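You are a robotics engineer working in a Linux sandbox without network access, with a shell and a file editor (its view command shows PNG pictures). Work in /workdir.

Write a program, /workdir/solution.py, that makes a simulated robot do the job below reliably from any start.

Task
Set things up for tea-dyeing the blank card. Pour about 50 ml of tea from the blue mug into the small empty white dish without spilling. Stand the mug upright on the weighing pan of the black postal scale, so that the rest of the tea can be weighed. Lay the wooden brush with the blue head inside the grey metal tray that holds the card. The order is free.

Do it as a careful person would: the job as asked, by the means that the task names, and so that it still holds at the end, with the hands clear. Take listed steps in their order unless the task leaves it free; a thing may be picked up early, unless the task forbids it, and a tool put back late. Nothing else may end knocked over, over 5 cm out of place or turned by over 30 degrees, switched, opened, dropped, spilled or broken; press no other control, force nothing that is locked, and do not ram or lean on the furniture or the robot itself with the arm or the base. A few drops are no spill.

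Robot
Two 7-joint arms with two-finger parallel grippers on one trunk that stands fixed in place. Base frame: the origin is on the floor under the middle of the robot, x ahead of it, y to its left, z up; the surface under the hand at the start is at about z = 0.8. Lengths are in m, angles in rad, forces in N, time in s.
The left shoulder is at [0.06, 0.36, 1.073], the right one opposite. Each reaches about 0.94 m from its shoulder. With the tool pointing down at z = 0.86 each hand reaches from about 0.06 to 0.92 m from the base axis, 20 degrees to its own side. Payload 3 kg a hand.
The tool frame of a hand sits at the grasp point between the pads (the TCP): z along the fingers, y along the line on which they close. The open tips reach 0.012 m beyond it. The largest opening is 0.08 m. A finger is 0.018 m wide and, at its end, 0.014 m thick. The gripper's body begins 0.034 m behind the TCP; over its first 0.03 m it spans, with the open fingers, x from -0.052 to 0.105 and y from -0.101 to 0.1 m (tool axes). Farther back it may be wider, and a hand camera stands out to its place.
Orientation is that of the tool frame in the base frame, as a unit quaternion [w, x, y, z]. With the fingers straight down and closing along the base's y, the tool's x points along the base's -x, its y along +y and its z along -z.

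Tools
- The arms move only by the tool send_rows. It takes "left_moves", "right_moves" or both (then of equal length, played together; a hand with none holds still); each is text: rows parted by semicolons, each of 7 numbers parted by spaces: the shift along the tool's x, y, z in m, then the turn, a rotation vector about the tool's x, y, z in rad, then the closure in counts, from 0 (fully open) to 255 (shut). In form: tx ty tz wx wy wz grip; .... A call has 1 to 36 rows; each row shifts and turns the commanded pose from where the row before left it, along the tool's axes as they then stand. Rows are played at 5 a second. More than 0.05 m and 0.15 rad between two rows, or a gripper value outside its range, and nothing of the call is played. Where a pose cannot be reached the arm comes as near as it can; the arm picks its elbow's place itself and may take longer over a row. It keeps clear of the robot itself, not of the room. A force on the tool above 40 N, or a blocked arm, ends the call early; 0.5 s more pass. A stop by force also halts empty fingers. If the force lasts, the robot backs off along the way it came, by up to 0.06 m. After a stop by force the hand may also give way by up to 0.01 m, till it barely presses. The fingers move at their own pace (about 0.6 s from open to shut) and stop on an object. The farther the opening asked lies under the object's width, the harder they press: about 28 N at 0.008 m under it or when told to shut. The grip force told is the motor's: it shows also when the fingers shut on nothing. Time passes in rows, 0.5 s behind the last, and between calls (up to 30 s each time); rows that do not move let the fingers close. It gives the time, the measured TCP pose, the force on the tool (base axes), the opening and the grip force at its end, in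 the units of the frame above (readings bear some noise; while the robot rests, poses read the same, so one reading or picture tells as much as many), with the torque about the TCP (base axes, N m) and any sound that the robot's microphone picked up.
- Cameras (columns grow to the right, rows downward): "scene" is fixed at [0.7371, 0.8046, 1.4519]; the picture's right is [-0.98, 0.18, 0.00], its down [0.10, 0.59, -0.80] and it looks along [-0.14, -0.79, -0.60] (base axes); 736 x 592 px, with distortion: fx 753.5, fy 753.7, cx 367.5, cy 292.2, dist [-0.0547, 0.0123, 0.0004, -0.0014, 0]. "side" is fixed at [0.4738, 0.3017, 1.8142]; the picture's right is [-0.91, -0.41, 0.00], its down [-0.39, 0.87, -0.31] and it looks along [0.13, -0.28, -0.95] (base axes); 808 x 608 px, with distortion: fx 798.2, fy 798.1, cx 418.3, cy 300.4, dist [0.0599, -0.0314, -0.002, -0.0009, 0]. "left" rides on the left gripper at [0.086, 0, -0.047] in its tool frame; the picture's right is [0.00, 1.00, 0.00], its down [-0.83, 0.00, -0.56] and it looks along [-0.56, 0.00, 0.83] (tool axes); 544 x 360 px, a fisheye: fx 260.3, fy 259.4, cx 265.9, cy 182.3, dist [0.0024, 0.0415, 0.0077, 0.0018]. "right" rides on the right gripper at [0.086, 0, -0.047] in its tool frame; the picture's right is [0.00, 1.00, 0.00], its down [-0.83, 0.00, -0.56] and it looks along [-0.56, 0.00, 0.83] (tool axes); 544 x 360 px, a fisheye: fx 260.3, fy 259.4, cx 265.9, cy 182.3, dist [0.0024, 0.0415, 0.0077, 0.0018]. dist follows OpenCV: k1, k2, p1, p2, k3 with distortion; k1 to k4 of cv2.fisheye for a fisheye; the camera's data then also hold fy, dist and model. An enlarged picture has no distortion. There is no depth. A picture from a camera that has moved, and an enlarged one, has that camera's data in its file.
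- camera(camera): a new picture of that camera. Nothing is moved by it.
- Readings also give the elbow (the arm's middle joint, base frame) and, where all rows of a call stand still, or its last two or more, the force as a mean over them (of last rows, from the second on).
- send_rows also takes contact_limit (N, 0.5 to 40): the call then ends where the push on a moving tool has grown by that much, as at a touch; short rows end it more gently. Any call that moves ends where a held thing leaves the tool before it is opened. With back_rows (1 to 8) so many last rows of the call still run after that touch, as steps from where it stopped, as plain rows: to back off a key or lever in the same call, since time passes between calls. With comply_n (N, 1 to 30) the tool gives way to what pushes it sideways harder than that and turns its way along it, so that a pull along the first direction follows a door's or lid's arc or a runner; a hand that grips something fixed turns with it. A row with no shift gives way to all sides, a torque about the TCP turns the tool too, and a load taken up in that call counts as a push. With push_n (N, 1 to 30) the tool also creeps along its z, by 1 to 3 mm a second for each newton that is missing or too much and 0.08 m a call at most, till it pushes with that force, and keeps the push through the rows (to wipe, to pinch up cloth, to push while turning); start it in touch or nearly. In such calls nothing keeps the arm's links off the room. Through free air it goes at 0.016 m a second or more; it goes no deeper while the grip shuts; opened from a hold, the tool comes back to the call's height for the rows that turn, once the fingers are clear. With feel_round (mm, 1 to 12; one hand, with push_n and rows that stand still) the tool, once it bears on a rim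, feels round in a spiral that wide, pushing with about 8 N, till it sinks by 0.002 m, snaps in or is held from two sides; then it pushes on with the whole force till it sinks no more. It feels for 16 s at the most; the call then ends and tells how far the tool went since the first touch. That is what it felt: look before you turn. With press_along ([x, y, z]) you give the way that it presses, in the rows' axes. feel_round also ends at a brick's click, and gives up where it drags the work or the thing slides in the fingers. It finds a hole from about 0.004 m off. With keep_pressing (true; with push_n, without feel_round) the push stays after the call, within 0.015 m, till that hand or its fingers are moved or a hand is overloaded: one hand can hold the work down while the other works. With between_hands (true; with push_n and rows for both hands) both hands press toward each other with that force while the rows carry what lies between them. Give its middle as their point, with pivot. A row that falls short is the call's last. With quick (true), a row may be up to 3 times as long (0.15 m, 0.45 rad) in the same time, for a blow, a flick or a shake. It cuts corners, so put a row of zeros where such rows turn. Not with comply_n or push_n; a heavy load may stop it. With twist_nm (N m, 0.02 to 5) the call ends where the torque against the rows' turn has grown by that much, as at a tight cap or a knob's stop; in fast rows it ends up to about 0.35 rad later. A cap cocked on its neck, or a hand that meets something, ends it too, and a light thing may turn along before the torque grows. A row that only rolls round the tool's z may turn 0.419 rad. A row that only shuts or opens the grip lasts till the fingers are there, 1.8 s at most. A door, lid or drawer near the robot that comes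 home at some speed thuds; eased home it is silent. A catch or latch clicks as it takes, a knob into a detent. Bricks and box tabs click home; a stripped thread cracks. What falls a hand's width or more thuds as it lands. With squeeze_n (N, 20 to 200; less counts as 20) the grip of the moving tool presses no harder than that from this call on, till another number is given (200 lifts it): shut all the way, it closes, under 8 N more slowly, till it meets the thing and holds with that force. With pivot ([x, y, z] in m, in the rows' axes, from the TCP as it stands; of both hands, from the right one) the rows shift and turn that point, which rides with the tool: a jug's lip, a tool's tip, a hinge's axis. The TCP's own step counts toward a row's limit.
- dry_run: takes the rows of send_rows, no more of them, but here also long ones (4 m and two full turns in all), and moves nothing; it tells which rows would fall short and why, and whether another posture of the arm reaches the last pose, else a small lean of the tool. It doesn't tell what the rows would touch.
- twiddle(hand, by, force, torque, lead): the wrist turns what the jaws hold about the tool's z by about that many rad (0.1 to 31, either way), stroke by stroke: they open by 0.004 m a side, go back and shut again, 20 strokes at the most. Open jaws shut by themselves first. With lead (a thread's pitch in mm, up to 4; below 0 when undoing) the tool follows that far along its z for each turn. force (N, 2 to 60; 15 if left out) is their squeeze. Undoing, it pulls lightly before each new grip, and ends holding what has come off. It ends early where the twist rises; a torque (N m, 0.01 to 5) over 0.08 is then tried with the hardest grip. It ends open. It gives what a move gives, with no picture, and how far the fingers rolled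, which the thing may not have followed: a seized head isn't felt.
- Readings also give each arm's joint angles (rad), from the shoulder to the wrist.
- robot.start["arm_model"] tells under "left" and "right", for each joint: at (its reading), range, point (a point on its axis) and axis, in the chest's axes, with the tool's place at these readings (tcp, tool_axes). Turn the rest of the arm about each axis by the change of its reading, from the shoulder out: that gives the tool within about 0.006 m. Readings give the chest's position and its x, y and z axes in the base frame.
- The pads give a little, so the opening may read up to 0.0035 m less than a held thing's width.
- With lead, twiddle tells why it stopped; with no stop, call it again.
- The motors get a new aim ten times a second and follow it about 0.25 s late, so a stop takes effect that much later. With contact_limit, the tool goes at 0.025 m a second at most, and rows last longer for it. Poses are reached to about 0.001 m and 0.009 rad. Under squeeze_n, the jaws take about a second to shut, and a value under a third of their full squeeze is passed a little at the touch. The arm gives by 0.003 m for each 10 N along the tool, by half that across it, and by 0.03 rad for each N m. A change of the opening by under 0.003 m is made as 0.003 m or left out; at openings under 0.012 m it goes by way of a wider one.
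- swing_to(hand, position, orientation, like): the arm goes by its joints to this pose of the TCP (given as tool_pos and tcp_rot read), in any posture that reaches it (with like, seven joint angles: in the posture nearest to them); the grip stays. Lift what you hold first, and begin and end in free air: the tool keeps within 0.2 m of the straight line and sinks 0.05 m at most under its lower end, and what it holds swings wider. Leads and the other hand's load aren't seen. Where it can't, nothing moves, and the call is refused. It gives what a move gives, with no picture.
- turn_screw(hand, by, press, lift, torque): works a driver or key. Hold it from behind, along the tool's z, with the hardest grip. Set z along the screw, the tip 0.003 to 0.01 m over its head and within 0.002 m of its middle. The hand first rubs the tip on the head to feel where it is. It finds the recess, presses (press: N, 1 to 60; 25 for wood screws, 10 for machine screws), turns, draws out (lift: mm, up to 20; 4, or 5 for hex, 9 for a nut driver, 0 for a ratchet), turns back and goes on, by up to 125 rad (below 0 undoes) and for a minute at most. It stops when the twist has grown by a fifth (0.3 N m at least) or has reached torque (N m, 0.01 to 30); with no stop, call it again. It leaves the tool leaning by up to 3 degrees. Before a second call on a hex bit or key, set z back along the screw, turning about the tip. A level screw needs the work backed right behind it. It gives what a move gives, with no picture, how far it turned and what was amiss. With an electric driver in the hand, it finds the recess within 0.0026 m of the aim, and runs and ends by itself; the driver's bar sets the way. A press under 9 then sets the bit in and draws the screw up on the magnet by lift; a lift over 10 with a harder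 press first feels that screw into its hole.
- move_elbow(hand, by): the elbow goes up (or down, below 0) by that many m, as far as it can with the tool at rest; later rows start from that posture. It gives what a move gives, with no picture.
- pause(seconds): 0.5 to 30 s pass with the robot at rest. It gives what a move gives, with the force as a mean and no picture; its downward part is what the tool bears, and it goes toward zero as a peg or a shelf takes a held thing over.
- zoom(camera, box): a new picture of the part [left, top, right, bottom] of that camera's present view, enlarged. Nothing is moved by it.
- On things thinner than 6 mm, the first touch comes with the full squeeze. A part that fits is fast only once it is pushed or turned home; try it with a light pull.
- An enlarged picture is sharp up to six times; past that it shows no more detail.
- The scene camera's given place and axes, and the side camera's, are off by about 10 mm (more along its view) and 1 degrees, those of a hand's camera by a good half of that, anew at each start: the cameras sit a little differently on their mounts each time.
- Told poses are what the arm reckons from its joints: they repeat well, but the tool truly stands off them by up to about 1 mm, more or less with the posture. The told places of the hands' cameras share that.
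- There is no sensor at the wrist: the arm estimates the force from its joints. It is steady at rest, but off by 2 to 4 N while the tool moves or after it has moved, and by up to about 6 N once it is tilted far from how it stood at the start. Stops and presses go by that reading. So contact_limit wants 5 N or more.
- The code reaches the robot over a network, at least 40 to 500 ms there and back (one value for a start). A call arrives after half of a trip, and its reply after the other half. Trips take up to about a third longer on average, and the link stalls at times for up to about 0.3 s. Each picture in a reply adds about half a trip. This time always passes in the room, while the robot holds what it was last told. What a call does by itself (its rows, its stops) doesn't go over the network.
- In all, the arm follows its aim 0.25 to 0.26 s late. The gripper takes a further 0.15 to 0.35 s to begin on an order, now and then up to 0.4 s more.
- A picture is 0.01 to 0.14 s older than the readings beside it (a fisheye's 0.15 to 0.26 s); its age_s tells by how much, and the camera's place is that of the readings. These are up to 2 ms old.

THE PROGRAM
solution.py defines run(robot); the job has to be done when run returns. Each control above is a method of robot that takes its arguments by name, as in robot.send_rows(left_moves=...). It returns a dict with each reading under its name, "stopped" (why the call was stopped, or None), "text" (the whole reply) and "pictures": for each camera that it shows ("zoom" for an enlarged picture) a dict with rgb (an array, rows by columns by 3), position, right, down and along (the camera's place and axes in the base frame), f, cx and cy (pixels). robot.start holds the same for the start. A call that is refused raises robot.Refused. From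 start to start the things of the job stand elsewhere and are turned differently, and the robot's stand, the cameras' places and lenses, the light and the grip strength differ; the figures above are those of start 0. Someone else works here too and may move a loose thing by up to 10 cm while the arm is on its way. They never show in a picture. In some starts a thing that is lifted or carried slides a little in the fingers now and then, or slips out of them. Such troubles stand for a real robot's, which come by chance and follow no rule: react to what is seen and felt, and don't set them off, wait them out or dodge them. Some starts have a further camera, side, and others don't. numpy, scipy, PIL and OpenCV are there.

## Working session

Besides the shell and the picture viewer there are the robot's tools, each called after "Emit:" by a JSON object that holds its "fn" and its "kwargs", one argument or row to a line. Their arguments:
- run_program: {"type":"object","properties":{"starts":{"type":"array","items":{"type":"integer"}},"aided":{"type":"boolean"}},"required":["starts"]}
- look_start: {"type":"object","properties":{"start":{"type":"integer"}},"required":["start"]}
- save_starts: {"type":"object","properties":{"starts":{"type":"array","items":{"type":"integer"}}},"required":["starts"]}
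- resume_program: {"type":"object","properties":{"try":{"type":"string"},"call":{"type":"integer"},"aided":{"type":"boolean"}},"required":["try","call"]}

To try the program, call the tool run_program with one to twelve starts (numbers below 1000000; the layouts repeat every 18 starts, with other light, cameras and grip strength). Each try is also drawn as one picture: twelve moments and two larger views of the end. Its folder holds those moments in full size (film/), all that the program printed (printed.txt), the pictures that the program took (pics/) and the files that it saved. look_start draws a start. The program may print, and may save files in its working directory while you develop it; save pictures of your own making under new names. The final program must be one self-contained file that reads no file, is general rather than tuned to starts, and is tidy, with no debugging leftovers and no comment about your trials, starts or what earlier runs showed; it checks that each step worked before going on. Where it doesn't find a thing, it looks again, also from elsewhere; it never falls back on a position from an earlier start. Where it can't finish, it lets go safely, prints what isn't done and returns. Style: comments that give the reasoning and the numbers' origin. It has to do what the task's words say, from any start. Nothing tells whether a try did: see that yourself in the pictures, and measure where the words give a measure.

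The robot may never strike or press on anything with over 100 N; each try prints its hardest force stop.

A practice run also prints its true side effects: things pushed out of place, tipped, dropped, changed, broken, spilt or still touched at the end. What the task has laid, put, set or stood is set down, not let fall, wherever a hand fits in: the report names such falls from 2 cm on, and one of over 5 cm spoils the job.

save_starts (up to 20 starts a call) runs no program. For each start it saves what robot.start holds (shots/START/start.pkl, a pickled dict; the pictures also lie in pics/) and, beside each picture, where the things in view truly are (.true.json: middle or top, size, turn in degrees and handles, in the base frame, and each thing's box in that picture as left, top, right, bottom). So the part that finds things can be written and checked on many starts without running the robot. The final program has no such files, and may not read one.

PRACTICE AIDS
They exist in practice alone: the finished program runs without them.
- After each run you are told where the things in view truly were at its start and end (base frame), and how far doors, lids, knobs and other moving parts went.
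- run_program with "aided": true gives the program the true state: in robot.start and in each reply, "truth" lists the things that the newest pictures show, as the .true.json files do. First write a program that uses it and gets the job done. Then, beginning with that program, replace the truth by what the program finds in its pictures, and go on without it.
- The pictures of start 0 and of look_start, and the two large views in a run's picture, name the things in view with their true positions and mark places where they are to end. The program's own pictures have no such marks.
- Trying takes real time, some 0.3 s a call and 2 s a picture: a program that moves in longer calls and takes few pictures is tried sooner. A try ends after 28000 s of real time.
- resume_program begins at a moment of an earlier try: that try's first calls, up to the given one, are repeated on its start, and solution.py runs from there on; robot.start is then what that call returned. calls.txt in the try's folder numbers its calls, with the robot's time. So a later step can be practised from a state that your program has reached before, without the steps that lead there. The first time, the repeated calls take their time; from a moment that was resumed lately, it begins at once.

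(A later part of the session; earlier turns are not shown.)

```bash
cd /workdir/dev && cat src/g_room.py
```

```text
# ------------------------------------------------------------------ the counter and the ways over it

SHELF_Z, SHELF_DEPTH = 1.43, 0.24
# Where the hands look over the counter from, in turn: x, y (mirrored for the right hand), z, pitch.
LOOKOUTS = [(0.48, 0.17, 1.12, 0.1), (0.58, 0.22, 1.06, -0.15), (0.44, 0.28, 1.04, 0.3), (0.62, 0.15, 1.08, 0.05)]
# Where a hand waits, by its side; on the right the room ends sooner.
REST = {1: (0.38, 0.45, 1.12), -1: (0.38, -0.30, 1.12)}
# Loads are carried just clear of what lies below, so that one that slips doesn't fall far,
# and in legs, so that the hold can be checked on the way.
CARRY_GAP, CARRY_SPEED = 0.013, 0.13
MUG_LEG, BRUSH_LEG = 0.16, 0.06
LOW = 0.05                  # a load goes over things up to this height, and round taller ones


def penalty(margin, least, ample):
    """0 for an ample margin, rising to 1 at the least one that will do; infinite below that."""
    return np.inf if margin < least else (max(ample - margin, 0.0) / (ample - least)) ** 2


def least_costly(options):
    """The best of tuples that begin with their cost."""
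    return min(options, key=lambda one: one[0])


class Room:
    """What is known about the counter, and the hands' moves and looks above it."""

    def __init__(self, robot):
        self.robot = robot
        self.arms = [Arm(robot, "left"), Arm(robot, "right")]
        self.old_views = [arm.view_of(robot.start["pictures"][arm.name]) for arm in self.arms]
        self.wall = np.inf
        self.scale = self.tray = self.dish = self.mug = self.brush = None
        self.bystanders = {}
        self.fixed_mounts = {}      # for the fixed cameras that have seen the dish: how they sit
        self.hard_to_see = set()    # things that were in their place though a loaded hand didn't see them

    def things(self, but=None):
        known = [self.scale, self.tray, self.dish, self.mug, self.brush, *itertools.chain(*self.bystanders.values())]
        if self.mug is not None and self.mug is not but:
            # Its handle, on either side: straight before the body and straight behind it look alike.
            known.append(Thing(self.mug.place, self.mug.yaw, (0.12, 0.0), 0.02))
        return [thing for thing in known if thing is not None and thing is not but]

    def clearance(self, points, but=None):
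        """The least gap between a cloud of points (or each of many) and the wall, the shelf or a thing."""
        to_wall = self.wall - points[..., 0]
        gaps = np.minimum(to_wall, np.maximum(SHELF_Z - points[..., 2], to_wall - SHELF_DEPTH))
        for thing in self.things(but):
            gaps = np.minimum(gaps, thing.gaps(points))
        return gaps.min(-1)

    def room_round(self, arm, pose):
        """The least gap round an empty hand in a pose (or each of many), the waiting hand counted in."""
        points, other = placed(pose, np.vstack([HAND, finger_points(arm.width)])), REST[-arm.side]
        to_other = np.maximum(level_distance(points, other) - 0.115, other[2] - 0.02 - points[..., 2])
        return np.minimum(self.clearance(points), to_other.min(-1))

    def ground(self, points, margin=0.012, but=None):
        """For each point, the z of the counter or of the highest low thing within `margin` of it."""
        tops = np.full(points.shape[:-1], COUNTER_Z)
        for thing in self.things(but):
            if thing.top < COUNTER_Z + LOW:
                tops = np.maximum(tops, thing.top * (thing.beside(points) < margin))
        return tops

    def on_counter(self, survey, near=None):
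        """The cells of the counter's top; with `near`, those to which it may have been moved."""
        ahead = survey.cells[..., 0]
        cells = (ahead < self.wall + 0.004) & (ahead > self.wall - COUNTER_DEPTH)
        return cells if near is None else cells & (level_distance(survey.cells, near.place) < near.size[0] / 2 + 0.15)

    def travel(self, arm, goal):
        """Move an empty hand: straight if that is clear, else by way of poses higher up and further back."""
        ways = [[goal]] + [[frame(shift) @ arm.pose, frame(shift) @ goal, goal]
                           for shift in ((-0.01, 0, 0.05), (-0.04, 0, 0.10), (-0.14, 0, 0.10))]

        def room_along(way):
            poses = np.array([pose for pair in zip([arm.pose, *way], way) for pose in glide(*pair)])
            return min(self.room_round(arm, poses).min(), 0.025)

        rooms = np.array([room_along(way) for way in ways])
        if rooms[0] < rooms.max() - 0.003: print("detour", np.round(rooms, 3))  #DEV
        return all(arm.go(pose) for pose in ways[np.argmax(rooms > rooms.max() - 0.003)])

    def low_way(self, arm, goal, bow, delay):
        """A way for the load to over a goal, bowed to one side, that turns only after a share `delay` of it.

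        Gives its cost, and rows of: the distance gone, the load's x, y, z, its yaw.
        """
        start, shares = arm.load_pose(), np.linspace(0, 1, 25)
        shift = (goal - start)[:3, 3] * (1, 1, 0)
        places = start[:3, 3] + np.outer(shares, shift) + np.outer(4 * bow * shares * (1 - shares), np.cross(UP, shift))
        spin = wrap(tool_yaw(goal @ np.linalg.inv(arm.held))) - wrap(tool_yaw(arm.pose))
        spin += wrap(bearing(goal[:3, 0]) - bearing(start[:3, 0]) - spin)
        yaws = bearing(start[:3, 0]) + spin * np.maximum(shares - delay, 0) / (1 - delay)
        # A turn counts as the way of a point 0.2 m out.
        gone = np.cumsum(np.r_[0.0, np.hypot(level_distance(places[1:], places[:-1]), 0.2 * np.diff(yaws))] + 1e-6)
        load = placed(level_pose(places, yaws), np.vstack(arm.shape))
        lifts = CARRY_GAP + (self.ground(load) - load[..., 2]).max(1)
        lifts = (lifts - 0.7 * np.abs(gone - gone[:, None])).max(1)
        places[:, 2] += lifts
        load[..., 2] += lifts[:, None]
        tools = level_pose(places, yaws)[2::2] @ np.linalg.inv(arm.held)
        margins = np.array([self.clearance(placed(tools, HAND)), self.clearance(load[2::2]), arm.spare_reach(tools),
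                            places[2::2, 0] - 0.03 - (self.wall - COUNTER_DEPTH)])
        height = load[1:, :, 2].min(1) - COUNTER_Z - CARRY_GAP
        cost = gone[-1] + 40 * np.diff(gone) @ height + 30 * np.maximum(0.01 - margins, 0).sum()
        return cost, np.column_stack([gone, places, yaws])

    def carry(self, arm, goal, holds):
        """Take the load, upright, to over a pose. False if it is stopped, or holds() fails after a leg.

        What holds() notes of the load's pose and shape in the hand is made up for in the next leg.
        """
        _, way = least_costly(self.low_way(arm, goal, bow, delay)
                              for delay in (0.0, 0.4) for bow in (0.0, -0.2, 0.2, -0.4, 0.4))
        legs = int(way[-1, 0] / arm.leg) + 1
        length, lowest = way[-1, 0] / legs, np.vstack(arm.shape)[:, 2].min()
        for leg in range(legs):
            gone = length * (leg + np.r_[0.0, eased(length / CARRY_SPEED), 1.0])
            rows = np.array([np.interp(gone, way[:, 0], column) for column in way.T[1:]]).T
            rows[:, 2] += lowest - np.vstack(arm.shape)[:, 2].min()
            first, *poses = level_pose(rows[:, :3], rows[:, 3]) @ np.linalg.inv(arm.held)
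            done = arm.play(glide(arm.pose, first, 0.06) + poses)
            print("leg", arm.last["t"], round(length, 3), np.round(arm.pose[:3, 3], 3), arm.width)  #DEV
            if not (holds() and done):
                return False
        return True

    def free_place(self, arm):
        """The nearest upright pose of the load with bare counter under and around it, else where it came from."""
        start = level_pose(arm.load_pose()[:3, 3], bearing(arm.load_pose()[:3, 0]))
        steps = np.arange(-0.2, 0.201, 0.02)
        for shift in sorted(itertools.product(steps, steps, [0.0]), key=np.linalg.norm):
            pose = frame(shift) @ start
            load, tool = placed(pose, np.vstack(arm.shape)), pose @ np.linalg.inv(arm.held)
            if (self.ground(load).max() == COUNTER_Z and load[:, 0].min() > self.wall - COUNTER_DEPTH + 0.03
                    and arm.spare_reach(tool) > 0.003 and self.clearance(np.vstack([load, placed(tool, HAND)])) > 0.004):
                return pose
        return arm.source

    def carry_aside(self, arm, holds, missed=None, spots=()):
        """Take the load to over the nearest of a bare place, where it came from, and these `spots`.

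        `missed` is a thing that wasn't seen in its place, and so may be anywhere within 0.1 m of it.
        """
        if missed is not None:
            missed.radius += 0.1
        here = arm.load_pose()[:3, 3]
        goal = min([self.free_place(arm), arm.source, *spots], key=lambda spot: level_distance(spot[:3, 3], here))
        if holds():
            self.carry(arm, goal, holds)
        if missed is not None:
            missed.radius -= 0.1

    def rest(self, arm):
        pose = tool_pose(REST[arm.side], 0.0, 0.1)
        if arm.held is None and level_distance(arm.pose[:3, 3], pose[:3, 3]) > 0.02:
            self.travel(arm, pose)

    def make_way(self, arm):
        """Take the other hand out of this one's way."""
        for other in self.arms:
            if other is not arm:
                self.rest(other)

    def cheapest(self, options):
        """Of (cost, arm, poses, ...), the cheapest whose poses the arm really reaches; or None."""
        for option in sorted((one for one in options if np.isfinite(one[0])), key=lambda one: one[0])[:40:3]:
            self.make_way(option[1])
            if option[1].can_play(option[2]):
                return option
        return None

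    def survey(self, *wanted):
        """Find all things anew, looking from one place after another till the wanted ones are seen."""
        missing = wanted
        for x, y, z, pitch in LOOKOUTS:
            # The hand that is further out goes first, so that the two don't meet.
            for arm in sorted(self.arms, key=lambda one: -one.pose[0, 3]):
                self.travel(arm, tool_pose((x, arm.side * y, z), 0.0, pitch))
            views, earlier = [arm.look() for arm in self.arms], self.old_views
            # Earlier pictures fill in what the fingers hide, but mislead if something was moved since.
            for chosen in [views + earlier, views] if earlier else [views]:
                seen = self.interpret(Survey(chosen), views, "dish" in missing)
                missing = [name for name in missing if name not in seen]
                if not missing:
                    self.old_views = []
                    return
            self.old_views = views
        self.old_views = []
        raise Trouble("not found: " + ", ".join(missing))

    def interpret(self, survey, views, with_dish):
        """Note what a survey shows, and give the names of the things seen. `views` are the hands' present ones."""
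        if not np.isfinite(self.wall):
            self.wall = find_wall(survey)
        counter = self.on_counter(survey)
        self.bystanders.update(find_bystanders(survey, counter))
        scale = find_scale(survey, counter, self.scale)
        seen = {"scale": scale, "tray": find_tray(survey, counter, scale or self.scale),
                "mug": find_mug(survey, counter, scale or self.scale), "brush": find_brush(survey, counter)}
        # The two cameras may disagree by more than the width of the brush's handle.
        for view in views:
            seen["brush"] = seen["brush"] or find_brush(Survey([view]), counter)
        bare = counter & survey.off([scale, seen["tray"], seen["mug"], *self.bystanders.get("green", [])], 0.01)
        # Other round things can pass for the white dish on the map, but not in an enlarged picture.
        for ring in find_rings(survey, bare, DISH_RIDGE, DISH_HEIGHT) if with_dish else []:
            rim = circle_outline(ring.place, DISH_RADIUS)[0]
            arm, view = max(zip(self.arms, views), key=lambda pair: in_sight(pair[1], rim).mean()
                            - level_distance(pair[1].position, ring.place))
            seen["dish"] = confirm_dish(arm.zoom(view, ring.place, 0.065), ring)
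            if seen["dish"]:
                tins = find_rings(survey, bare & survey.off([seen["dish"]], 0.02), TIN_RADIUS, TIN_HEIGHT)
                self.bystanders["tin"] = [tin for tin in tins[:1] if tin.score > 0.25]
                break
        seen = {name: thing for name, thing in seen.items() if thing is not None}
        vars(self).update(seen)
        report(self, seen)  #DEV
        return seen

    def look_at(self, arm, place, height, aside=0.0):
        """A picture from `height` over a place and before it, as steep as the arm's reach allows."""
        options = []
        outward = bearing(place - arm.shoulder)
        for yaw, pitch, more in itertools.product(outward + np.radians(np.arange(-45, 46, 15)),
                                                  np.arange(0.1, 0.61, 0.1), (0.0, 0.04, 0.08)):
            # The place then lies between the picture's edge and the fingertips.
            slant = max(0.6, pitch + 0.38)
            eye = place + (height + more) * (UP - np.tan(slant) * heading(yaw)) + aside * heading(yaw + np.pi / 2)
            pose = tool_pose(eye, yaw, pitch) @ frame(-CAMERA_PLACE)
            cost = (pitch + 0.3 * abs(yaw - outward / 2) + 10 * more + penalty(arm.spare_reach(pose), 0.005, 0.03)
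                    + penalty(self.room_round(arm, pose), 0.012, 0.035))
            options.append((cost, arm, [pose]))
        best = self.cheapest(options)
        if best is None:
            raise Trouble("there is no place to look from")
        self.travel(arm, best[2][0])
        return arm.look()

    def find_again(self, arm, name, height, aside=0.0):
        """Look at a thing from close by, since someone may have moved it.

        If it isn't seen from two places, the whole counter is surveyed. Gives the picture in which
        it was found, else None.
        """
        thing = getattr(self, name)
        for higher, further in ((0.0, 0.0), (0.07, 0.05 * arm.side)):
            view = self.look_at(arm, thing.place, height + higher, aside + further)
            survey = Survey([view], thing)
            cells = self.on_counter(survey, thing)
            if name == "dish":
                rings = find_rings(survey, cells, DISH_RIDGE, DISH_HEIGHT)
                found = next(filter(None, (confirm_dish(arm.zoom(view, ring.place, 0.065), ring) for ring in rings)), None)
            elif name == "brush":
                found = find_brush(survey, cells)
            else:
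                found = {"mug": find_mug, "tray": find_tray, "scale": find_scale}[name](survey, cells, self.scale)
            print("again", name, None if found is None else (np.round(found.place, 4), round(np.degrees(found.yaw)), round(float(found.score), 2)))  #DEV
            if found is not None:
                setattr(self, name, found)
                return view
        self.survey(name)
        return None

    def look_for_missed(self, arm, name, height):
        """Find a thing that a loaded hand didn't see in its place."""
        before = getattr(self, name).place
        self.find_again(arm, name, height)
        if level_distance(before, getattr(self, name).place) < 0.01:
            self.hard_to_see.add(name)

    def align_fixed_cameras(self):
        """Their told places are off by up to 0.04 m at the counter; tie them to the dish, where they see it."""
        for camera in sorted({"scene", "side"} & set(self.robot.start["pictures"]) - set(self.fixed_mounts)):
            view = self.fixed_view(camera, 0.1)
            seen = view and confirm_dish(view, self.dish, 0.04)
            if seen:
                self.fixed_mounts[camera] = np.r_[(self.dish.place - seen.place) @ view.axes, np.zeros(3)]

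    def fixed_view(self, camera, radius):
        """A fixed camera's enlarged picture of the dish's place, or None."""
        hiding = [cloud for arm in self.arms for cloud in arm.bulk()]
        view = View(self.robot.start["pictures"][camera], hiding, self.fixed_mounts.get(camera, np.zeros(6)))
        return view.zoom(self.robot, camera, self.dish.place, radius)

    def dish_in_place(self, arm, view):
        """Whether the dish is still where it was, by the loaded hand's view or else by a fixed camera."""
        seen = confirm_dish(arm.zoom(view, self.dish.place, 0.065), self.dish, least=4)
        for camera in self.fixed_mounts:
            if seen is None:
                view = self.fixed_view(camera, 0.065)
                seen = view and confirm_dish(view, self.dish, least=4)
        # A part of the rim tells its place to about 0.005 m, the whole of it better.
        if seen and level_distance(seen.place, self.dish.place) > 0.006:
            self.dish = seen
        return seen is not None or "dish" in self.hard_to_see
```

```bash
cd /workdir/dev && cat src/h_mug.py
```

```text
# ------------------------------------------------------------------ the tea and the mug

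POUR_ML = 50.0
POUR_SHORT_ML = 12.0        # if more than this is missing, the mug is poured from again
PINCH_OPENING = 0.033       # leaves 0.014 m to either side of the mug's wall
PINCH_DEPTH = 0.016         # deeper, and the tea would run against the gripper's body
# The mug may slide in the fingers. Down to the first depth the whole pads bear on its wall, which a
# pour needs; down to the second they hold it well enough to stand it on the pan.
FIRM_DEPTH, LEAST_DEPTH = 0.007, 0.002
# A tilt is counted in ml: how much less the mug holds, tilted so far, than is in it.
# A trickle creeps down the mug's wall, so the stream is started and cut off within a few rows.
POUR_ONSET = np.array([-32.0, -22.0, -4.0, 15.0, 28.0, 31.0])
POUR_CUTOFF = np.array([8.0, 28.0, 52.0, 72.0, 84.0, 88.0])
POUR_STEP = 3.6             # a row; 18 ml a second make a stream that lands within the dish
POUR_LAG = 17.0             # what then stands above the lip, and stays in the mug when it tips back
POUR_LEAD = 0.011           # of the lip past the dish's middle, since the stream clings and falls short


def mug_points(handle):
    """The mug's body and the pieces of its handle, as clouds of points in the mug's own frame."""
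    angles = np.linspace(0, 2 * np.pi, 24, endpoint=False)
    body = np.vstack([MUG_RADIUS * heading(angles) - depth * UP for depth in np.linspace(0, MUG_HEIGHT, 5)])
    arc = heading(handle) * MUG_HANDLE[:, :1] + (MUG_HANDLE[:, 1:] - MUG_HEIGHT) * UP
    knots = arc[:, None] + 0.009 * np.vstack([np.eye(3), -np.eye(3)])
    return [body, *np.concatenate([knots[:-1], knots[1:]], 1)]


def pouring_tilts(volume, amount):
    """The tilt for each row of a pour, from just short of the first drop back to there."""
    most = amount + POUR_LAG
    steady = np.linspace(POUR_ONSET[-1], most, round((most - POUR_ONSET[-1]) / POUR_STEP) + 1)
    return tilt_holding(volume - np.r_[POUR_ONSET[:-1], steady, most - POUR_CUTOFF])


class Pour:
    """The mug's poses in a pour toward `azimuth`: it tips over its foot from beside the dish."""

    def __init__(self, room, azimuth, tilts):
        self.room, self.azimuth, self.tilts = room, azimuth, tilts
        foot = room.dish.place + (POUR_LEAD - MUG_HEIGHT * np.sin(tilts[0]) - MUG_BODY) * heading(azimuth)
        self.ground = room.ground(foot, MUG_RADIUS + 0.015, room.dish)

    def mug(self, tilt):
        dish = self.room.dish.place
        lead = POUR_LEAD - MUG_HEIGHT * max(np.sin(self.tilts[0]) - np.sin(tilt), 0.0)
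        rise = MUG_HEIGHT * np.cos(tilt)
        # As low as it goes: the wall 0.007 m over the dish's rim, the foot 0.01 m over the ground.
        over_dish = dish[2] + 0.007 + min(rise, (DISH_RADIUS + lead) / max(np.tan(tilt), 1e-6))
        lip = (*(dish + lead * heading(self.azimuth))[:2], max(over_dish, self.ground + 0.01 + rise))
        return frame(lip, turn(self.azimuth * UP) @ turn([0.0, tilt, 0.0])) @ frame([-MUG_BODY, 0.0, 0.0])

    def tools(self, tilts, held):
        return [self.mug(tilt) @ np.linalg.inv(held) for tilt in tilts]

    def tipping(self, first, last, held):
        return self.tools(first + (last - first) * eased(abs(last - first) / 0.45), held)

    def stream(self, held, droop):
        """The tool's poses while the tea runs, for a mug that has drooped so far toward its lip.

        As the mug's middle passes under the fingers, its weight takes most of the droop back.
        """
        deepest = np.maximum.accumulate(self.tilts) - self.tilts[0]
        return self.tools(self.tilts + 0.75 * np.clip(droop, 0.0, 0.1) * deepest / deepest[-1], held)


class TeaJob:
    """Pours from the mug and stands it on the scale.

    The mug is too wide for the fingers, so they pinch its wall at the rim, and it is poured over
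    the opposite side: that way its weight bears on the pads' faces and can't twist it between them.
    """

    def __init__(self, room):
        self.room = room
        self.volume = None      # ml in the mug, as last seen
        self.poured = 0.0       # ml that have gone into the dish
        self.tipped = False     # whether the mug has been poured from since it was last looked into
        self.arm = None
        self.handle = 0.0       # the handle's direction in the held mug's frame, whose x points to the lip
        self.pinched = None     # the mug's pose in the tool frame before it was lifted
        self.pouring = False    # whether it was pinched to be poured from
        self.view = None        # the last picture of the held mug

    def missing(self):
        """The ml that are still to be poured."""
        return POUR_ML - self.poured if self.poured < POUR_ML - POUR_SHORT_ML else 0.0

    def pan(self):
        return self.room.scale.place + SCALE_PAN * heading(self.room.scale.yaw)

    def on_pan(self):
        """The pan is 0.14 m wide, so that near its middle the mug's foot is within its edge."""
        return self.room.mug and self.room.scale and level_distance(self.room.mug.place, self.pan()) < 0.033

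    def standing_options(self, arm, held):
        """Ways to stand the mug on the pan, as (cost, arm, tool pose)."""
        options, tool = [], np.linalg.inv(held)
        outward = bearing(self.pan() - arm.shoulder)
        for yaw in outward + np.radians(np.arange(-60, 61, 15)):
            for nearer in (0.0, 0.02):
                rim = self.pan() - nearer * heading(outward) + MUG_HEIGHT * UP
                pose = level_pose(rim, yaw - tool_yaw(tool)) @ tool
                cost = 0.3 * abs(yaw - outward) + 30 * nearer + penalty(arm.spare_reach(raised(pose, 0.06)), 0.005, 0.03)
                options.append((cost, arm, [pose]))
        return options

    def pouring_options(self, arm, held, volume):
        """Ways to pour, as (cost, arm, tool poses, Pour). Across the arm the wrist turns most freely."""
        room, options = self.room, []
        tilts = pouring_tilts(volume, self.missing())
        outward = bearing(room.dish.place - arm.shoulder)
        for swing in np.radians([0, -15, 15, -30, 30, -50, 50]):
            pour = Pour(room, outward + swing + arm.side * np.pi / 2, tilts)
            poses = pour.tools([0.0, tilts[0], tilts.max()], held)
            cost = abs(swing) + penalty(min(map(arm.spare_reach, poses)), 0.01, 0.04)
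            cost += penalty(min(room.clearance(placed(pose, HAND), room.mug) for pose in poses), 0.003, 0.015)
            options.append((cost, arm, poses, pour))
        return options

    def plan_pinch(self):
        """The arm, its tool pose, the mug's pose in the tool, and whether it will be poured from that hold.

        Where the wall or the handle leaves no hold to pour from, any hold will do to bring the mug
        out onto the pan, which has room all round for a better one.
        """
        room, mug, carrying, pouring = self.room, self.room.mug, [], []
        volume = self.volume or held_volume(0.0) / 2
        freeboard = MUG_DEPTH * (1 - volume / held_volume(0.0))
        hand = np.vstack([HAND, finger_points(PINCH_OPENING)])
        for arm, side, pitch in itertools.product(room.arms, (1, -1), np.arange(0.1, 0.56, 0.05)):
            # The gripper's body stays off the rim, and the fingertips out of the tea.
            depth = min(PINCH_DEPTH, (0.034 - MUG_RADIUS * np.sin(pitch)) / np.cos(pitch) - 0.004,
                        max(freeboard - 0.017, 0.010))
            pinch = tool_pose([-MUG_GLAZE, 0.0, -depth], -side * np.pi / 2, pitch)
            held = np.linalg.inv(pinch)
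            stand = least_costly(self.standing_options(arm, held))
            pour = self.missing() and side == arm.side and least_costly(self.pouring_options(arm, held, volume))
            for yaw in np.radians(np.arange(-80, 81, 5)):
                lip = yaw + side * np.pi / 2
                grasp = level_pose(mug.place, lip) @ pinch
                # The handle must be off the fingers and, in a pour, off the stream.
                handle = abs(np.degrees(wrap(mug.yaw - lip)))
                cost = (stand[0] + level_distance(arm.pose[:3, 3], mug.place) + pitch + 0.2 * abs(yaw)
                        + 50 * (PINCH_DEPTH - depth) + penalty(180 - handle, 34, 55)
                        + penalty(arm.spare_reach(raised(grasp, 0.06)), 0.003, 0.025))
                if np.isfinite(cost):
                    cost += penalty(room.clearance(placed(grasp, hand), mug), 0.004, 0.025)
                    poses = [grasp, raised(grasp, 0.06)]
                    carrying.append((cost, arm, poses + stand[2], held, False))
                    if pour:
                        cost += pour[0] + penalty(handle, 48, 70)
                        pouring.append((cost, arm, poses + pour[2] + stand[2], held, True))
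        best = room.cheapest(pouring) or room.cheapest(carrying)
        if best is None:
            raise Trouble("neither hand can take hold of the mug")
        print("pinch", best[1].name, round(best[0], 2), np.round(best[2][0][:3, 3], 3), np.round(best[2][0][:3, 2], 2), best[4])  #DEV
        return best[1], best[2][0], best[3], best[4]

    def measure(self):
        """Look into the standing mug for its exact place and the ml it holds. False if that fails."""
        room = self.room
        arm = self.arm = self.arm or self.plan_pinch()[0]
        for aside in (0.0, 0.05, -0.05):
            view = room.find_again(arm, "mug", 0.135, aside)
            if view is None:
                self.arm = None
                return False
            close = arm.zoom(view, room.mug.place - 0.01 * UP, 0.06)
            rim = fit_rim(close, room.mug)
            depth = None if rim is None else tea_depth(close, rim)
            if depth is not None:
                break
        else:
            return False
        room.mug.place[:2] = rim[:2]
        volume = held_volume(0.0) * (1 - depth / MUG_DEPTH)
        if self.tipped:
            self.poured += self.volume - volume
        elif self.volume is not None and volume < self.volume - POUR_SHORT_ML:
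            print(f"About {self.volume - volume:.0f} ml of tea were spilt.")
        self.volume, self.tipped = volume, False
        print("volume", round(self.volume, 1), "poured", round(self.poured, 1))  #DEV
        return True

    def pinch(self):
        """Take hold of the standing mug. False, with the hand clear again, if it isn't where it was."""
        room, mug = self.room, self.room.mug
        arm, grasp, held, self.pouring = self.plan_pinch()
        if self.on_pan() and not self.pouring:
            raise Trouble("neither hand can pour from the mug")
        standing = grasp @ held
        self.arm, self.handle = arm, wrap(mug.yaw - bearing(standing[:3, 0]))

        def in_place():
            seen, found = fit_mug(arm.look(), standing, self.handle, arm.pose[:3, 3], STANDING_SPREAD)
            return found > 0.5 and level_distance(seen[:3, 3], standing[:3, 3]) < 0.006

        arm.grip = grip_for(PINCH_OPENING)
        if room.travel(arm, raised(grasp, 0.045)) and in_place() and arm.go(grasp, contact_limit=8.0) and in_place():
            arm.set_grip(SHUT)
            print("pinched", arm.width)  #DEV
            # The wall is 0.004 m thick, and the flat pads bridge its curve.
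            if 0.002 < arm.width < 0.010:
                arm.take(standing, mug_points(self.handle), MUG_LEG)
                room.mug, self.pinched = None, arm.held
                return True
        self.withdraw(raised(grasp, 0.065))
        return False

    def withdraw(self, pose):
        self.arm.set_grip(grip_for(PINCH_OPENING))
        self.arm.go(pose, speed=0.1)
        self.arm.set_grip(OPEN)

    def in_fingers(self):
        return self.arm.width > 0.002

    def hangs_well(self, depth):
        """Look how the mug hangs now; whether the TCP is still that deep under its rim."""
        arm = self.arm
        if not self.in_fingers():
            return False
        self.view, tcp = arm.look(), arm.pose[:3, 3]
        guess = slid_mug(self.view, arm.load_pose(), self.handle, tcp)
        seen, found = fit_mug(self.view, guess, self.handle, tcp, HELD_SPREAD)
        if found < 0.5:
            return False
        arm.held = np.linalg.inv(arm.pose) @ seen
        self.view.hiding = arm.load()
        print('  held', arm.last["t"], np.round(np.linalg.inv(arm.held)[:3, 3] * 1000, 1), np.round(np.degrees(seen[2, :2]), 1), arm.width)  #DEV
        return -np.linalg.inv(arm.held)[2, 3] > depth

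    def pour(self):
        """Pour what is missing. False, with nothing poured, if the mug has to be put down first."""
        room, arm = self.room, self.arm
        best = room.cheapest(self.pouring_options(arm, arm.held, self.volume))
        if best is None or not room.carry(arm, best[3].mug(0.0), lambda: self.hangs_well(FIRM_DEPTH)):
            return False
        pour, seen = best[3], room.dish_in_place(arm, self.view)
        poses = pour.tipping(0.0, pour.tilts[0], arm.held)
        firm = arm.play(glide(arm.pose, poses[0], 0.06) + poses + poses[-1:]) and self.hangs_well(FIRM_DEPTH - 0.003)
        # Tipped, the mug hides another part of the dish.
        if firm and (seen or room.dish_in_place(arm, self.view)):
            poses = pour.stream(arm.held, step_between(self.pinched, arm.held)[4])
            print("pour", arm.last["t"], np.round(np.degrees([pour.tilts[0], pour.tilts.max(), step_between(self.pinched, arm.held)[4]]), 1))  #DEV
            arm.play(glide(arm.pose, poses[0], 0.06, 0.3) + poses[1:])
            self.tipped = True
        if self.in_fingers():
            arm.play(pour.tipping(np.arccos(arm.load_pose()[2, 2]), 0.0, arm.held))
        if firm and not self.tipped:
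            self.put_aside(room.dish)
            room.look_for_missed(arm, "dish", 0.2)
        return self.tipped

    def take_to_scale(self):
        """Carry the mug to over the pan. False if it has to be put down elsewhere first."""
        room, arm = self.room, self.arm
        best = self.hangs_well(LEAST_DEPTH) and room.cheapest(self.standing_options(arm, arm.held))
        if not (best and room.carry(arm, best[2][0] @ arm.held, lambda: self.hangs_well(LEAST_DEPTH))):
            return False
        if still_there(self.view, room.scale) or "scale" in room.hard_to_see:
            return True
        self.put_aside(room.scale)
        room.look_for_missed(arm, "scale", 0.25)
        return False

    def put_aside(self, missed=None):
        """Stand the mug on the nearest bare place, or on the pan if that is nearer."""
        room, arm = self.room, self.arm
        cost, _, (tool,) = least_costly(self.standing_options(arm, arm.held))
        on_pan = [tool @ arm.held] if np.isfinite(cost) and missed is not room.scale else []
        room.carry_aside(arm, self.in_fingers, missed, on_pan)
        self.set_down()

    def set_down(self):
        """Lower the mug till its weight is borne, and let go."""
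        room, arm = self.room, self.arm
        if self.in_fingers():
            arm.feel_down(0.05)
        mug, arm.held = arm.load_pose(), None
        print("set", np.round(mug[:3, 3], 4), arm.last[arm.name + "_wrist_force"], arm.width)  #DEV
        self.withdraw(raised(arm.pose, 0.06))
        top = room.ground(mug[:3, 3], 0.0) + MUG_HEIGHT
        room.mug = Thing((*mug[:2, 3], top), bearing(mug[:3, 0]) + self.handle, radius=MUG_RADIUS)

    def let_go(self):
        if self.arm is not None and self.arm.held is not None:
            self.put_aside()

    def undone(self):
        """What is left to do, by what was last seen."""
        left = [f"{self.missing():.0f} ml of tea are not poured"] if self.missing() else []
        return left if self.on_pan() else left + ["the mug is not on the scale"]

    def do(self):
        room = self.room
        if room.dish is None or room.mug is None or room.scale is None:
            room.survey("mug", "dish", "scale")
            room.align_fixed_cameras()
        for _ in range(12):
            if not self.measure():
                continue
            if not self.undone():
                room.find_again(self.arm, "scale", 0.25)
                if not self.undone():
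                    dev_display(self)  #DEV
                    return
            if self.missing():
                room.align_fixed_cameras()
            if not self.pinch():
                continue
            self.arm.go(raised(self.arm.pose, CARRY_GAP), speed=0.04)
            if (not self.pouring or (self.hangs_well(FIRM_DEPTH) and self.pour())) and self.take_to_scale():
                self.set_down()
            self.let_go()
```

```bash
cd /workdir/dev && cat src/i_brush.py src/j_run.py src/z_dev.py
```

```text
# ------------------------------------------------------------------ the brush

TRAY_FLOOR = 0.002
HANDLE_WIDTH = 0.02
# The brush in its own frame: origin on top of its middle, x toward the head.
BRUSH = np.vstack([box_points((BRUSH_TAIL, -HANDLE_WIDTH / 2, -BRUSH_THICKNESS), (BRUSH_NECK, HANDLE_WIDTH / 2, 0.0), 0.03),
                   box_points((BRUSH_NECK, -BRUSH_WIDTH / 2, -BRUSH_THICKNESS), (BRUSH_TIP, BRUSH_WIDTH / 2, 0.003), 0.03)])
# The brush can tip between the pads, and a low end would drag the tray along by its rim. So it is
# carried as if it hung 0.009 m lower than it does.
SAGGING_BRUSH = BRUSH - 0.009 * UP


class BrushJob:
    """Lays the brush in the tray, taking it by the handle and carrying it low."""

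    def __init__(self, room):
        self.room = room
        self.arm = None
        self.view = None        # the last picture of the held brush
        self.fumbles = 0        # grasps that have failed since the brush was last held or slid

    def room_in_tray(self, lying):
        """The least distance from the brush to the outside of the tray's rim."""
        return -self.room.tray.beside(placed(lying, BRUSH)).max()

    def how_it_lies(self, arm, view):
        """The pose of the brush that this view has just shown.

        After a slip it may rest on something, such as the tray's rim. Where that could be, a second
        view from beside the first tells how high it lies.
        """
        room, brush = self.room, self.room.brush
        if self.room_in_tray(brush.pose()) > 0.012 or room.clearance(placed(brush.pose(), BRUSH), brush) > 0.006:
            return brush.pose()
        options = []
        for aside in (-0.12, 0.12, -0.08, 0.08):
            pose = frame(aside * heading(brush.yaw + np.pi / 2)) @ arm.pose
            cost = (pose[0, 3] - 10 * abs(aside) + penalty(arm.spare_reach(pose), 0.005, 0.03)
                    + penalty(room.room_round(arm, pose), 0.012, 0.035))
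            options.append((cost, arm, [pose]))
        best = room.cheapest(options)
        if best is None or not room.travel(arm, best[2][0]):
            return brush.pose()
        second = arm.look()
        survey = Survey([second], brush)
        again = find_brush(survey, room.on_counter(survey, brush))
        if again is None or level_distance(again.place, brush.place) > 0.035:
            return brush.pose()
        lying = brush_in_space((view, second), (brush, again))
        print("space", np.round(lying[:3, 3], 4), round(np.degrees(bearing(lying[:3, 0]))), "ends", np.round((placed(lying, [(BRUSH_TAIL, 0, 0), (BRUSH_TIP, 0, 0)])[:, 2] - 0.808) * 1000))  #DEV
        brush.place, brush.yaw, brush.top = lying[:3, 3].copy(), bearing(lying[:3, 0]), placed(lying, BRUSH)[:, 2].max()
        return lying

    def laying_options(self, arm, held):
        """Ways to lay the brush, as (cost, arm, tool pose). Aslant, it has the most room all round."""
        tray, options, tool = self.room.tray, [], np.linalg.inv(held)
        middle = (*tray.place[:2], COUNTER_Z + TRAY_FLOOR + BRUSH_THICKNESS)
        for yaw in tray.yaw + np.radians([half + skew for half in (0, 180) for skew in (-35, -25, -12, 0, 12, 25, 35)]):
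            lying = level_pose(middle, yaw)
            pose = lying @ tool
            cost = (penalty(self.room_in_tray(lying), 0.012, 0.024) + 0.3 * abs(tool_yaw(pose))
                    + penalty(spare_turn(pose), 0.0, 0.3) + penalty(arm.spare_reach(pose), 0.01, 0.03))
            if np.isfinite(cost):
                cost += penalty(self.room.clearance(placed(pose, HAND), self.room.brush), 0.003, 0.015)
            options.append((cost, arm, [pose]))
        return options

    def finger_room(self, grasp, opening):
        """The least gap round the fingers. They may both be outside the tray, above its rim, or inside it."""
        room, fingers = self.room, placed(grasp, finger_points(opening))
        return max(room.clearance(fingers, room.brush), -0.006 - room.tray.beside(fingers).max())

    def plan_grasp(self, lying):
        """The arm, its tool pose and opening, and the brush's pose in the tool once the fingers shut; or None.

        Where the wall or the reach forbids gripping square across the handle, the fingers come
        down a little askew and swing the brush into line as they shut.
        """
        room, brush, options = self.room, self.room.brush, []
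        in_tray = room.tray.beside(brush.place) < 0
        head = Thing(placed(lying, [(BRUSH_NECK + BRUSH_TIP) / 2, 0, 0]), brush.yaw, (BRUSH_HEAD, BRUSH_WIDTH))
        for arm, flip, along, pitch in itertools.product(
                room.arms, (0.0, np.pi), (0.025, 0.005, -0.015, -0.04, -0.07), (0.0, 0.1, 0.2, 0.3, 0.4)):
            # The fingertips' lowest corner is level with the handle's underside.
            tcp = (along, 0.0, 0.0125 * np.cos(pitch) + 0.009 * np.sin(pitch) - BRUSH_THICKNESS)
            held, laying = np.linalg.inv(tool_pose(tcp, flip, pitch)), None
            for skew in np.radians([0, -10, 10, -20, 20]):
                grasp = lying @ tool_pose(tcp, flip + skew, pitch)
                cost = (level_distance(arm.pose[:3, 3], brush.place) + abs(skew) + 0.5 * pitch + 3 * abs(along + 0.01)
                        + 0.1 * abs(tool_yaw(grasp)) + penalty(spare_turn(grasp), 0.0, 0.3)
                        + penalty(arm.spare_reach(raised(grasp, 0.08)), 0.003, 0.02))
                if not np.isfinite(cost):
                    continue
                width = (2 * np.interp(along + 0.009, *BRUSH_HANDLE.T) + 0.018 * abs(np.sin(skew))) / np.cos(skew)
                # A finger comes down 0.013 m off the handle, or else midway between it and what lies beside it.
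                margin = min(0.013, (self.finger_room(grasp, width + 0.026) + 0.013) / 2)
                opening, hand = width + 2 * margin, placed(grasp, HAND)
                cost += penalty(margin, 0.002, 0.011) + penalty(hand[:, 2].min() - COUNTER_Z, 0.008, 0.012)
                if not np.isfinite(cost):
                    continue
                laying = laying or least_costly(self.laying_options(arm, held))
                cost += laying[0] + penalty(room.clearance(hand, brush), 0.003, 0.02)
                cost += penalty(self.finger_room(grasp, opening), 0.001, 0.008)
                cost += penalty(head.gaps(placed(grasp, finger_points(opening))).min(), 0.005, 0.008)
                if skew and not in_tray:
                    cost += penalty(room.clearance(placed(grasp @ held, BRUSH), brush), 0.002, 0.01)
                options.append((cost, arm, [raised(grasp, 0.08), grasp, *laying[2]], opening, held))
        best = room.cheapest(options)
        if best is None:
            return None
        print("grasp", best[1].name, round(best[0], 2), np.round(best[2][1][:3, 3], 3), "yaw", round(np.degrees(tool_yaw(best[2][1]))), "pitch", round(np.arccos(min(1, -best[2][1][2, 2])), 2), round(best[3], 3), "along", np.round(np.linalg.inv(best[4])[0, 3], 3))  #DEV
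        return best[1], best[2][1], best[3], best[4]

    def slide_worth(self, lying, shift, along):
        """The room for a hand `along` the brush once it is shifted, less a little for the way; -inf if that is barred."""
        room, brush, points = self.room, self.room.brush, placed(lying, BRUSH)
        way = room.clearance(points + np.linspace(0, shift, 6)[:, None], brush)
        if way.min() < min(way[0], 0.006) - 0.002 or points[:, 0].min() + shift[0] < room.wall - COUNTER_DEPTH + 0.03:
            return -np.inf
        square = tool_pose(placed(lying, (along, 0.0, 0.0)) + shift, wrap(2 * brush.yaw) / 2, 0.0)
        hand = placed(square, np.vstack([HAND, finger_points(0.045)]))
        return min(room.clearance(hand, brush), 0.015) - 0.05 * np.linalg.norm(shift)

    def sliding_option(self, arm, touch, shift, press, cost, body):
        poses = np.array([touch, frame(shift / 2) @ touch, frame(shift) @ touch])
        cost += (0.2 * abs(tool_yaw(touch)) + penalty(spare_turn(touch), 0.0, 0.3)
                 + penalty(arm.spare_reach(poses).min(), 0.005, 0.03)
                 + penalty(self.room.clearance(placed(poses, body), self.room.brush).min(), 0.001, 0.02))
        return cost, arm, [raised(touch, 0.04), *poses], press

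    def pushing_options(self, lying):
        """Ways to push the brush along by an end, with the fingertips 0.002 m over the counter."""
        brush, body, options = self.room.brush, np.vstack([HAND, finger_points(0.0)]), []
        for end, far in itertools.product((1, -1), (0.05, 0.08, 0.11)):
            shift = -end * far * heading(brush.yaw)
            worth = self.slide_worth(lying, shift, -0.05)
            tcp = (*placed(lying, (end * (BRUSH_TIP + 0.022), 0.0, 0.0))[:2], COUNTER_Z + 0.0125)
            for arm, quarter in itertools.product(self.room.arms, range(4) if worth > 0.002 else []):
                touch = tool_pose(tcp, brush.yaw + quarter * np.pi / 2, 0.0)
                options.append(self.sliding_option(arm, touch, shift - end * 0.01 * heading(brush.yaw), -0.002,
                                                   -100 * worth, body))
        return options

    def drawing_options(self, lying):
        """Ways to draw the brush along under the fingertips.

        The arm's give makes 5 to 10 N of pressing 0.0035 m; the rubber pads then hold better than the
        counter. They would jam if they went away from the shoulder or the way they lean.
        """
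        shifts = [far * heading(angle) for far in (0.03, 0.06, 0.09) for angle in np.radians(np.arange(0, 360, 20))]
        worths = np.array([self.slide_worth(lying, shift, 0.0) for shift in shifts])
        # The fingers slip more easily on the head, but its side stands further off a wall.
        spots = {(along, 0.0, 0.0): 3 * abs(along) for along in (-0.09, -0.065, -0.035, 0.0, 0.025)}
        spots.update({(0.052, aside, 0.003): 1.5 for aside in (-0.01, 0.01)})
        options = []
        for arm in self.room.arms:
            inward = np.where(shifts @ (lying[:3, 3] - arm.shoulder) <= 0, worths, -np.inf)
            shift, worth = shifts[inward.argmax()], inward.max()
            for spot, yaw, pitch in itertools.product(spots, np.radians(np.arange(-80, 81, 20)), (0, 0.1, 0.25, 0.4, 0.55)):
                if pitch * (shift @ heading(yaw)) <= 0:
                    # Leaning fingers bear with their lower edge, which is 0.009 m off the middle.
                    touch = tool_pose(placed(lying, spot), yaw, pitch) @ frame((-0.009 if pitch else 0.0, 0.0, -0.0125))
                    cost = abs(pitch - 0.1) + spots[spot] - 100 * worth
                    options.append(self.sliding_option(arm, touch, shift, 0.0035, cost, HAND))
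        return options

    def slide_clear(self, lying):
        """Slide the brush, with the shut fingertips, to where a hand has room round it.

        Pushing it by an end is surest; where that gains nothing, as beside the wall, it is drawn by its top.
        """
        room = self.room
        best = room.cheapest(self.pushing_options(lying)) or room.cheapest(self.drawing_options(lying))
        if best is None:
            raise Trouble("neither hand can take hold of the brush")
        _, arm, (above, touch, _, end), press = best
        arm.grip, shift = SHUT, (end - touch)[:3, 3]
        print("slide", arm.name, round(best[0], 2), press, np.round(shift, 3), np.round(touch[:3, 3], 3), "yaw", round(np.degrees(tool_yaw(touch))), "pitch", round(np.arccos(min(1, -touch[2, 2])), 2))  #DEV
        if room.travel(arm, above) and arm.go(raised(touch, 0.016), contact_limit=8.0) and arm.feel_down(0.023):
            pressed = raised(arm.pose, -press)
            arm.play([pressed, pressed] + glide(pressed, frame(shift) @ pressed, 0.025), contact_limit=22.0)
            print("slid", np.round(arm.pose[:3, 3] - touch[:3, 3], 4), arm.last[arm.name + "_wrist_force"])  #DEV
            room.brush.place += shift
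        arm.go(raised(arm.pose, 0.05), speed=0.1)
        arm.set_grip(OPEN)

    def in_fingers(self):
        return 0.007 < self.arm.width < 0.028

    def holding(self):
        """Whether the brush is still in the fingers. If it has tipped between them, that is noted in its shape."""
        arm = self.arm
        if self.in_fingers():
            self.view = arm.look()
            seen = held_brush(self.view, arm.load_pose(), arm.pose[:3, 3], True)
            arm.shape = [placed(np.linalg.inv(arm.load_pose()) @ seen, BRUSH), SAGGING_BRUSH]
            print("  hangs", arm.last["t"], np.round(DEVOPT["fit"][0][:3] * 1000), np.round(np.degrees(DEVOPT["fit"][0][4:])), round(DEVOPT["fit"][1], 2), round((arm.shape[0][:, 2].min() + BRUSH_THICKNESS) * 1000), arm.width)  #DEV
        return self.in_fingers()

    def straddle(self, grasp, opening):
        """Lower the open fingers beside the handle. False if they meet something too high up.

        The handle is only 0.007 m thick, so the fingertips feel for the top that it lies on. Where
        it lies higher they stop a little under it, and above the tray's rim if that is between them.
        """
        arm, tray, reach = self.arm, self.room.tray, opening / 2 + 0.014
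        # A finger may just catch an edge, since places are known to about 0.003 m: then try to either side.
        beside = [grasp @ frame((0.0, aside, 0.0)) for aside in (-0.0035, 0.0035)]
        for pose in [grasp, *sorted(beside, key=lambda one: -self.finger_room(one, opening))]:
            tips = placed(pose, box_points((-0.009, -reach, 0.0125), (0.009, reach, 0.0125), 0.01))
            across_rim = tips[:, 2].min() > tray.top and tray.beside(tips).min() < 0 < tray.beside(tips).max() + 0.004
            further = min(0.006, tips[:, 2].min() - tray.top - 0.001) if across_rim else 0.006
            if arm.go(raised(pose, 0.008), contact_limit=8.0) and arm.feel_down(0.008 + further):
                arm.go(raised(arm.pose, 0.001))
            print("touch", np.round(arm.pose[:3, 3] - grasp[:3, 3], 4), round(further, 4), arm.last[arm.name + "_wrist_force"])  #DEV
            if arm.pose[2, 3] < grasp[2, 3] + 0.006:
                return True
            arm.go(raised(arm.pose, 0.015), speed=0.1)
        return False

    def pick_up(self):
        """True once the brush is in the hand, a little above where it lay."""
        room = self.room
        nearest = min(room.arms, key=lambda one: level_distance(one.shoulder, room.brush.place))
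        view = room.find_again(nearest, "brush", 0.19)
        if view is None:
            return False
        lying = self.how_it_lies(nearest, view)
        # A grasp that has failed twice won't work a third time where the brush lies now.
        plan = self.plan_grasp(lying) if self.fumbles < 2 else None
        if plan is None:
            self.fumbles = 0
            self.slide_clear(lying)
            return False
        arm, grasp, opening, held = plan
        self.arm, arm.grip = arm, grip_for(opening)
        if not room.travel(arm, raised(grasp, 0.04)):
            return False
        if not (shows_brush(arm.look(), lying) or "brush" in room.hard_to_see):
            room.look_for_missed(arm, "brush", 0.19)
            return False
        if self.straddle(grasp, opening):
            arm.set_grip(SHUT)
            print("shut", arm.width)  #DEV
            if self.in_fingers():
                arm.take(held_brush(arm.look(), arm.pose @ held, arm.pose[:3, 3], False), [SAGGING_BRUSH], BRUSH_LEG)
                print("  lies", np.round(DEVOPT["fit"][0][:3] * 1000, 1), np.round(np.degrees(DEVOPT["fit"][0][5]), 1), round(DEVOPT["fit"][1], 2))  #DEV
                room.brush, self.fumbles = None, 0
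                return arm.go(raised(arm.pose, CARRY_GAP), speed=0.05) and self.in_fingers()
        self.fumbles += 1
        arm.set_grip(grip_for(opening))
        arm.go(raised(grasp, 0.08))
        arm.set_grip(OPEN)
        return False

    def take_to_tray(self):
        """Carry the brush to over the tray. False if it has to be put down elsewhere first."""
        room, arm = self.room, self.arm
        best = room.cheapest(self.laying_options(arm, arm.held))
        if best is None or not room.carry(arm, best[2][0] @ arm.held, self.holding):
            return False
        if still_there(self.view, room.tray) or "tray" in room.hard_to_see:
            return True
        self.let_go(room.tray)
        room.look_for_missed(arm, "tray", 0.27)
        return False

    def lay_down(self):
        """Feel for what lies under the brush, and let go."""
        room, arm = self.room, self.arm
        if self.in_fingers():
            arm.feel_down(0.07)
        print("lay", np.round(arm.pose[:3, 3], 4), arm.width, arm.last[arm.name + "_wrist_force"])  #DEV
        lying, arm.held = arm.load_pose(), None
        room.brush = Thing((*lying[:2, 3], COUNTER_Z + BRUSH_THICKNESS), bearing(lying[:3, 0]), (BRUSH_LENGTH, BRUSH_WIDTH))
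        # Off the card by a hair first, or the opening fingers would drag it.
        arm.go(raised(arm.pose, 0.001))
        arm.set_grip(grip_for(0.035))
        arm.go(raised(arm.pose, 0.06), speed=0.1)
        arm.set_grip(OPEN)

    def let_go(self, missed=None):
        if self.arm is not None and self.arm.held is not None:
            self.room.carry_aside(self.arm, self.holding, missed)
            self.lay_down()

    def look_into_tray(self):
        room = self.room
        view, brush = room.find_again(self.arm, "tray", 0.27), None
        if view is not None:
            survey = Survey([view], room.brush)
            brush = find_brush(survey, room.on_counter(survey))
        if brush is None:
            room.survey("brush", "tray")
        else:
            room.brush = brush
            if not self.undone():
                self.how_it_lies(self.arm, view)
        print("laid", np.round(room.brush.place, 4), round(np.degrees(room.brush.yaw)), round(self.room_in_tray(room.brush.pose()), 4))  #DEV

    def undone(self):
        """What is left to do, by what was last seen. The tray's rim is 0.002 m thick."""
        room = self.room
        laid = room.brush and room.tray and self.room_in_tray(room.brush.pose()) > 0.002
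        return [] if laid else ["the brush is not in the tray"]

    def do(self):
        room = self.room
        if room.brush is None or room.tray is None:
            room.survey("brush", "tray")
        for _ in range(8):
            if self.arm is not None and room.tray.beside(room.brush.place) < BRUSH_LENGTH / 2:
                self.look_into_tray()
                if not self.undone():
                    return
            if self.pick_up() and self.take_to_tray():
                self.lay_down()
            self.let_go()

def run(robot):
    def attempt(step, *arguments):
        try:
            step(*arguments)
        except (Trouble, robot.Refused) as trouble:
            print("Trouble:", trouble)

    np.set_printoptions(suppress=True, linewidth=200, legacy="1.25")  #DEV
    room = Room(robot)
    jobs = left = [TeaJob(room), BrushJob(room)]
    jobs = left = [job for job in jobs if type(job).__name__ not in DEVOPT.get("skip", "")]  #DEV
    for _ in range(3):
        for job in left:
            attempt(job.do)
            attempt(job.let_go)
        # Someone else works here too, so all is looked over at the end, and put right if need be.
        attempt(room.survey, "mug", "scale", "brush", "tray")
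        left = [job for job in jobs if job.undone()]
        if not left:
            break
    for arm in room.arms:
        attempt(room.rest, arm)
    for job in left:
        print("Not done:", "; ".join(job.undone()))
DEVOPT = {}
TRUTH = {}
def report(room, seen):
    def f(t): return None if t is None else '(%.3f %.3f %.0f)' % (*t.place[:2], np.degrees(t.yaw))
    print('wall %.3f' % room.wall, *[n + ' ' + str(f(seen.get(n))) for n in ('scale', 'tray', 'dish', 'mug', 'brush')], [k + f(b) for k, l in room.bystanders.items() for b in l[:1]])
def dev_display(job):
    if not DEVOPT.get('display'): return
    arm, room = job.arm, job.room
    d = room.scale.place + SCALE_DISPLAY * heading(room.scale.yaw)
    view = room.look_at(arm, (d + room.dish.place) / 2 + [0.05, 0, 0], 0.25)
    ims = []
    for c, hx, hy, r in ((d, 0.018, 0.04, 0.05), (room.dish.place - 0.025 * UP, 0.11, 0.11, 0.15)):
        z = arm.zoom(view, c, r)
        P = c + np.stack(np.meshgrid(np.linspace(hx, -hx, int(200 * hx / hy)), np.linspace(hy, -hy, 200), [0.0], indexing='ij'), -1)[:, :, 0]
        im = sample(z.rgb, z.pixels(P))
        ims.append(np.clip(im / np.percentile(im, 90) * 220, 0, 255).astype(np.uint8))
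    for az, col in zip(DEVOPT.get('marks', ()), ((255, 0, 0), (0, 160, 0))):
        u = -heading(az)[1::-1]
        cv2.line(ims[1], tuple((100 - 92 * u).astype(int).tolist()), tuple((100 - 100 * u).astype(int).tolist()), col, 2)
    job.shown = getattr(job, 'shown', 0) + 1
    cv2.imwrite('display%d.png' % job.shown, np.vstack(ims)[..., ::-1])
import pickle as _pk
_count = [0]
def _record(f):
    def g(view, *args, **kw):
        if DEVOPT.get('record'):
            _count[0] += 1
            v = {k: x for k, x in view.__dict__.items() if k not in ('rgb', 'balanced', 'colours')}
            a = [('Thing', dict(x.__dict__)) if isinstance(x, Thing) else x for x in args]
            _pk.dump((v, a), open('rec%02d_%s.pkl' % (_count[0], f.__name__), 'wb'))
        return f(view, *args, **kw)
    return g
fit_mug, fit_rim, confirm_dish, tea_depth, still_there, shows_brush, held_brush = map(_record, (fit_mug, fit_rim, confirm_dish, tea_depth, still_there, shows_brush, held_brush))
import builtins as _b
def print(*a, **k):
    with open('log.txt', 'a') as f: _b.print(*a, file=f)
    if a and str(a[0]).startswith(('Not done', 'Trouble', 'About')): _b.print(*a)
```

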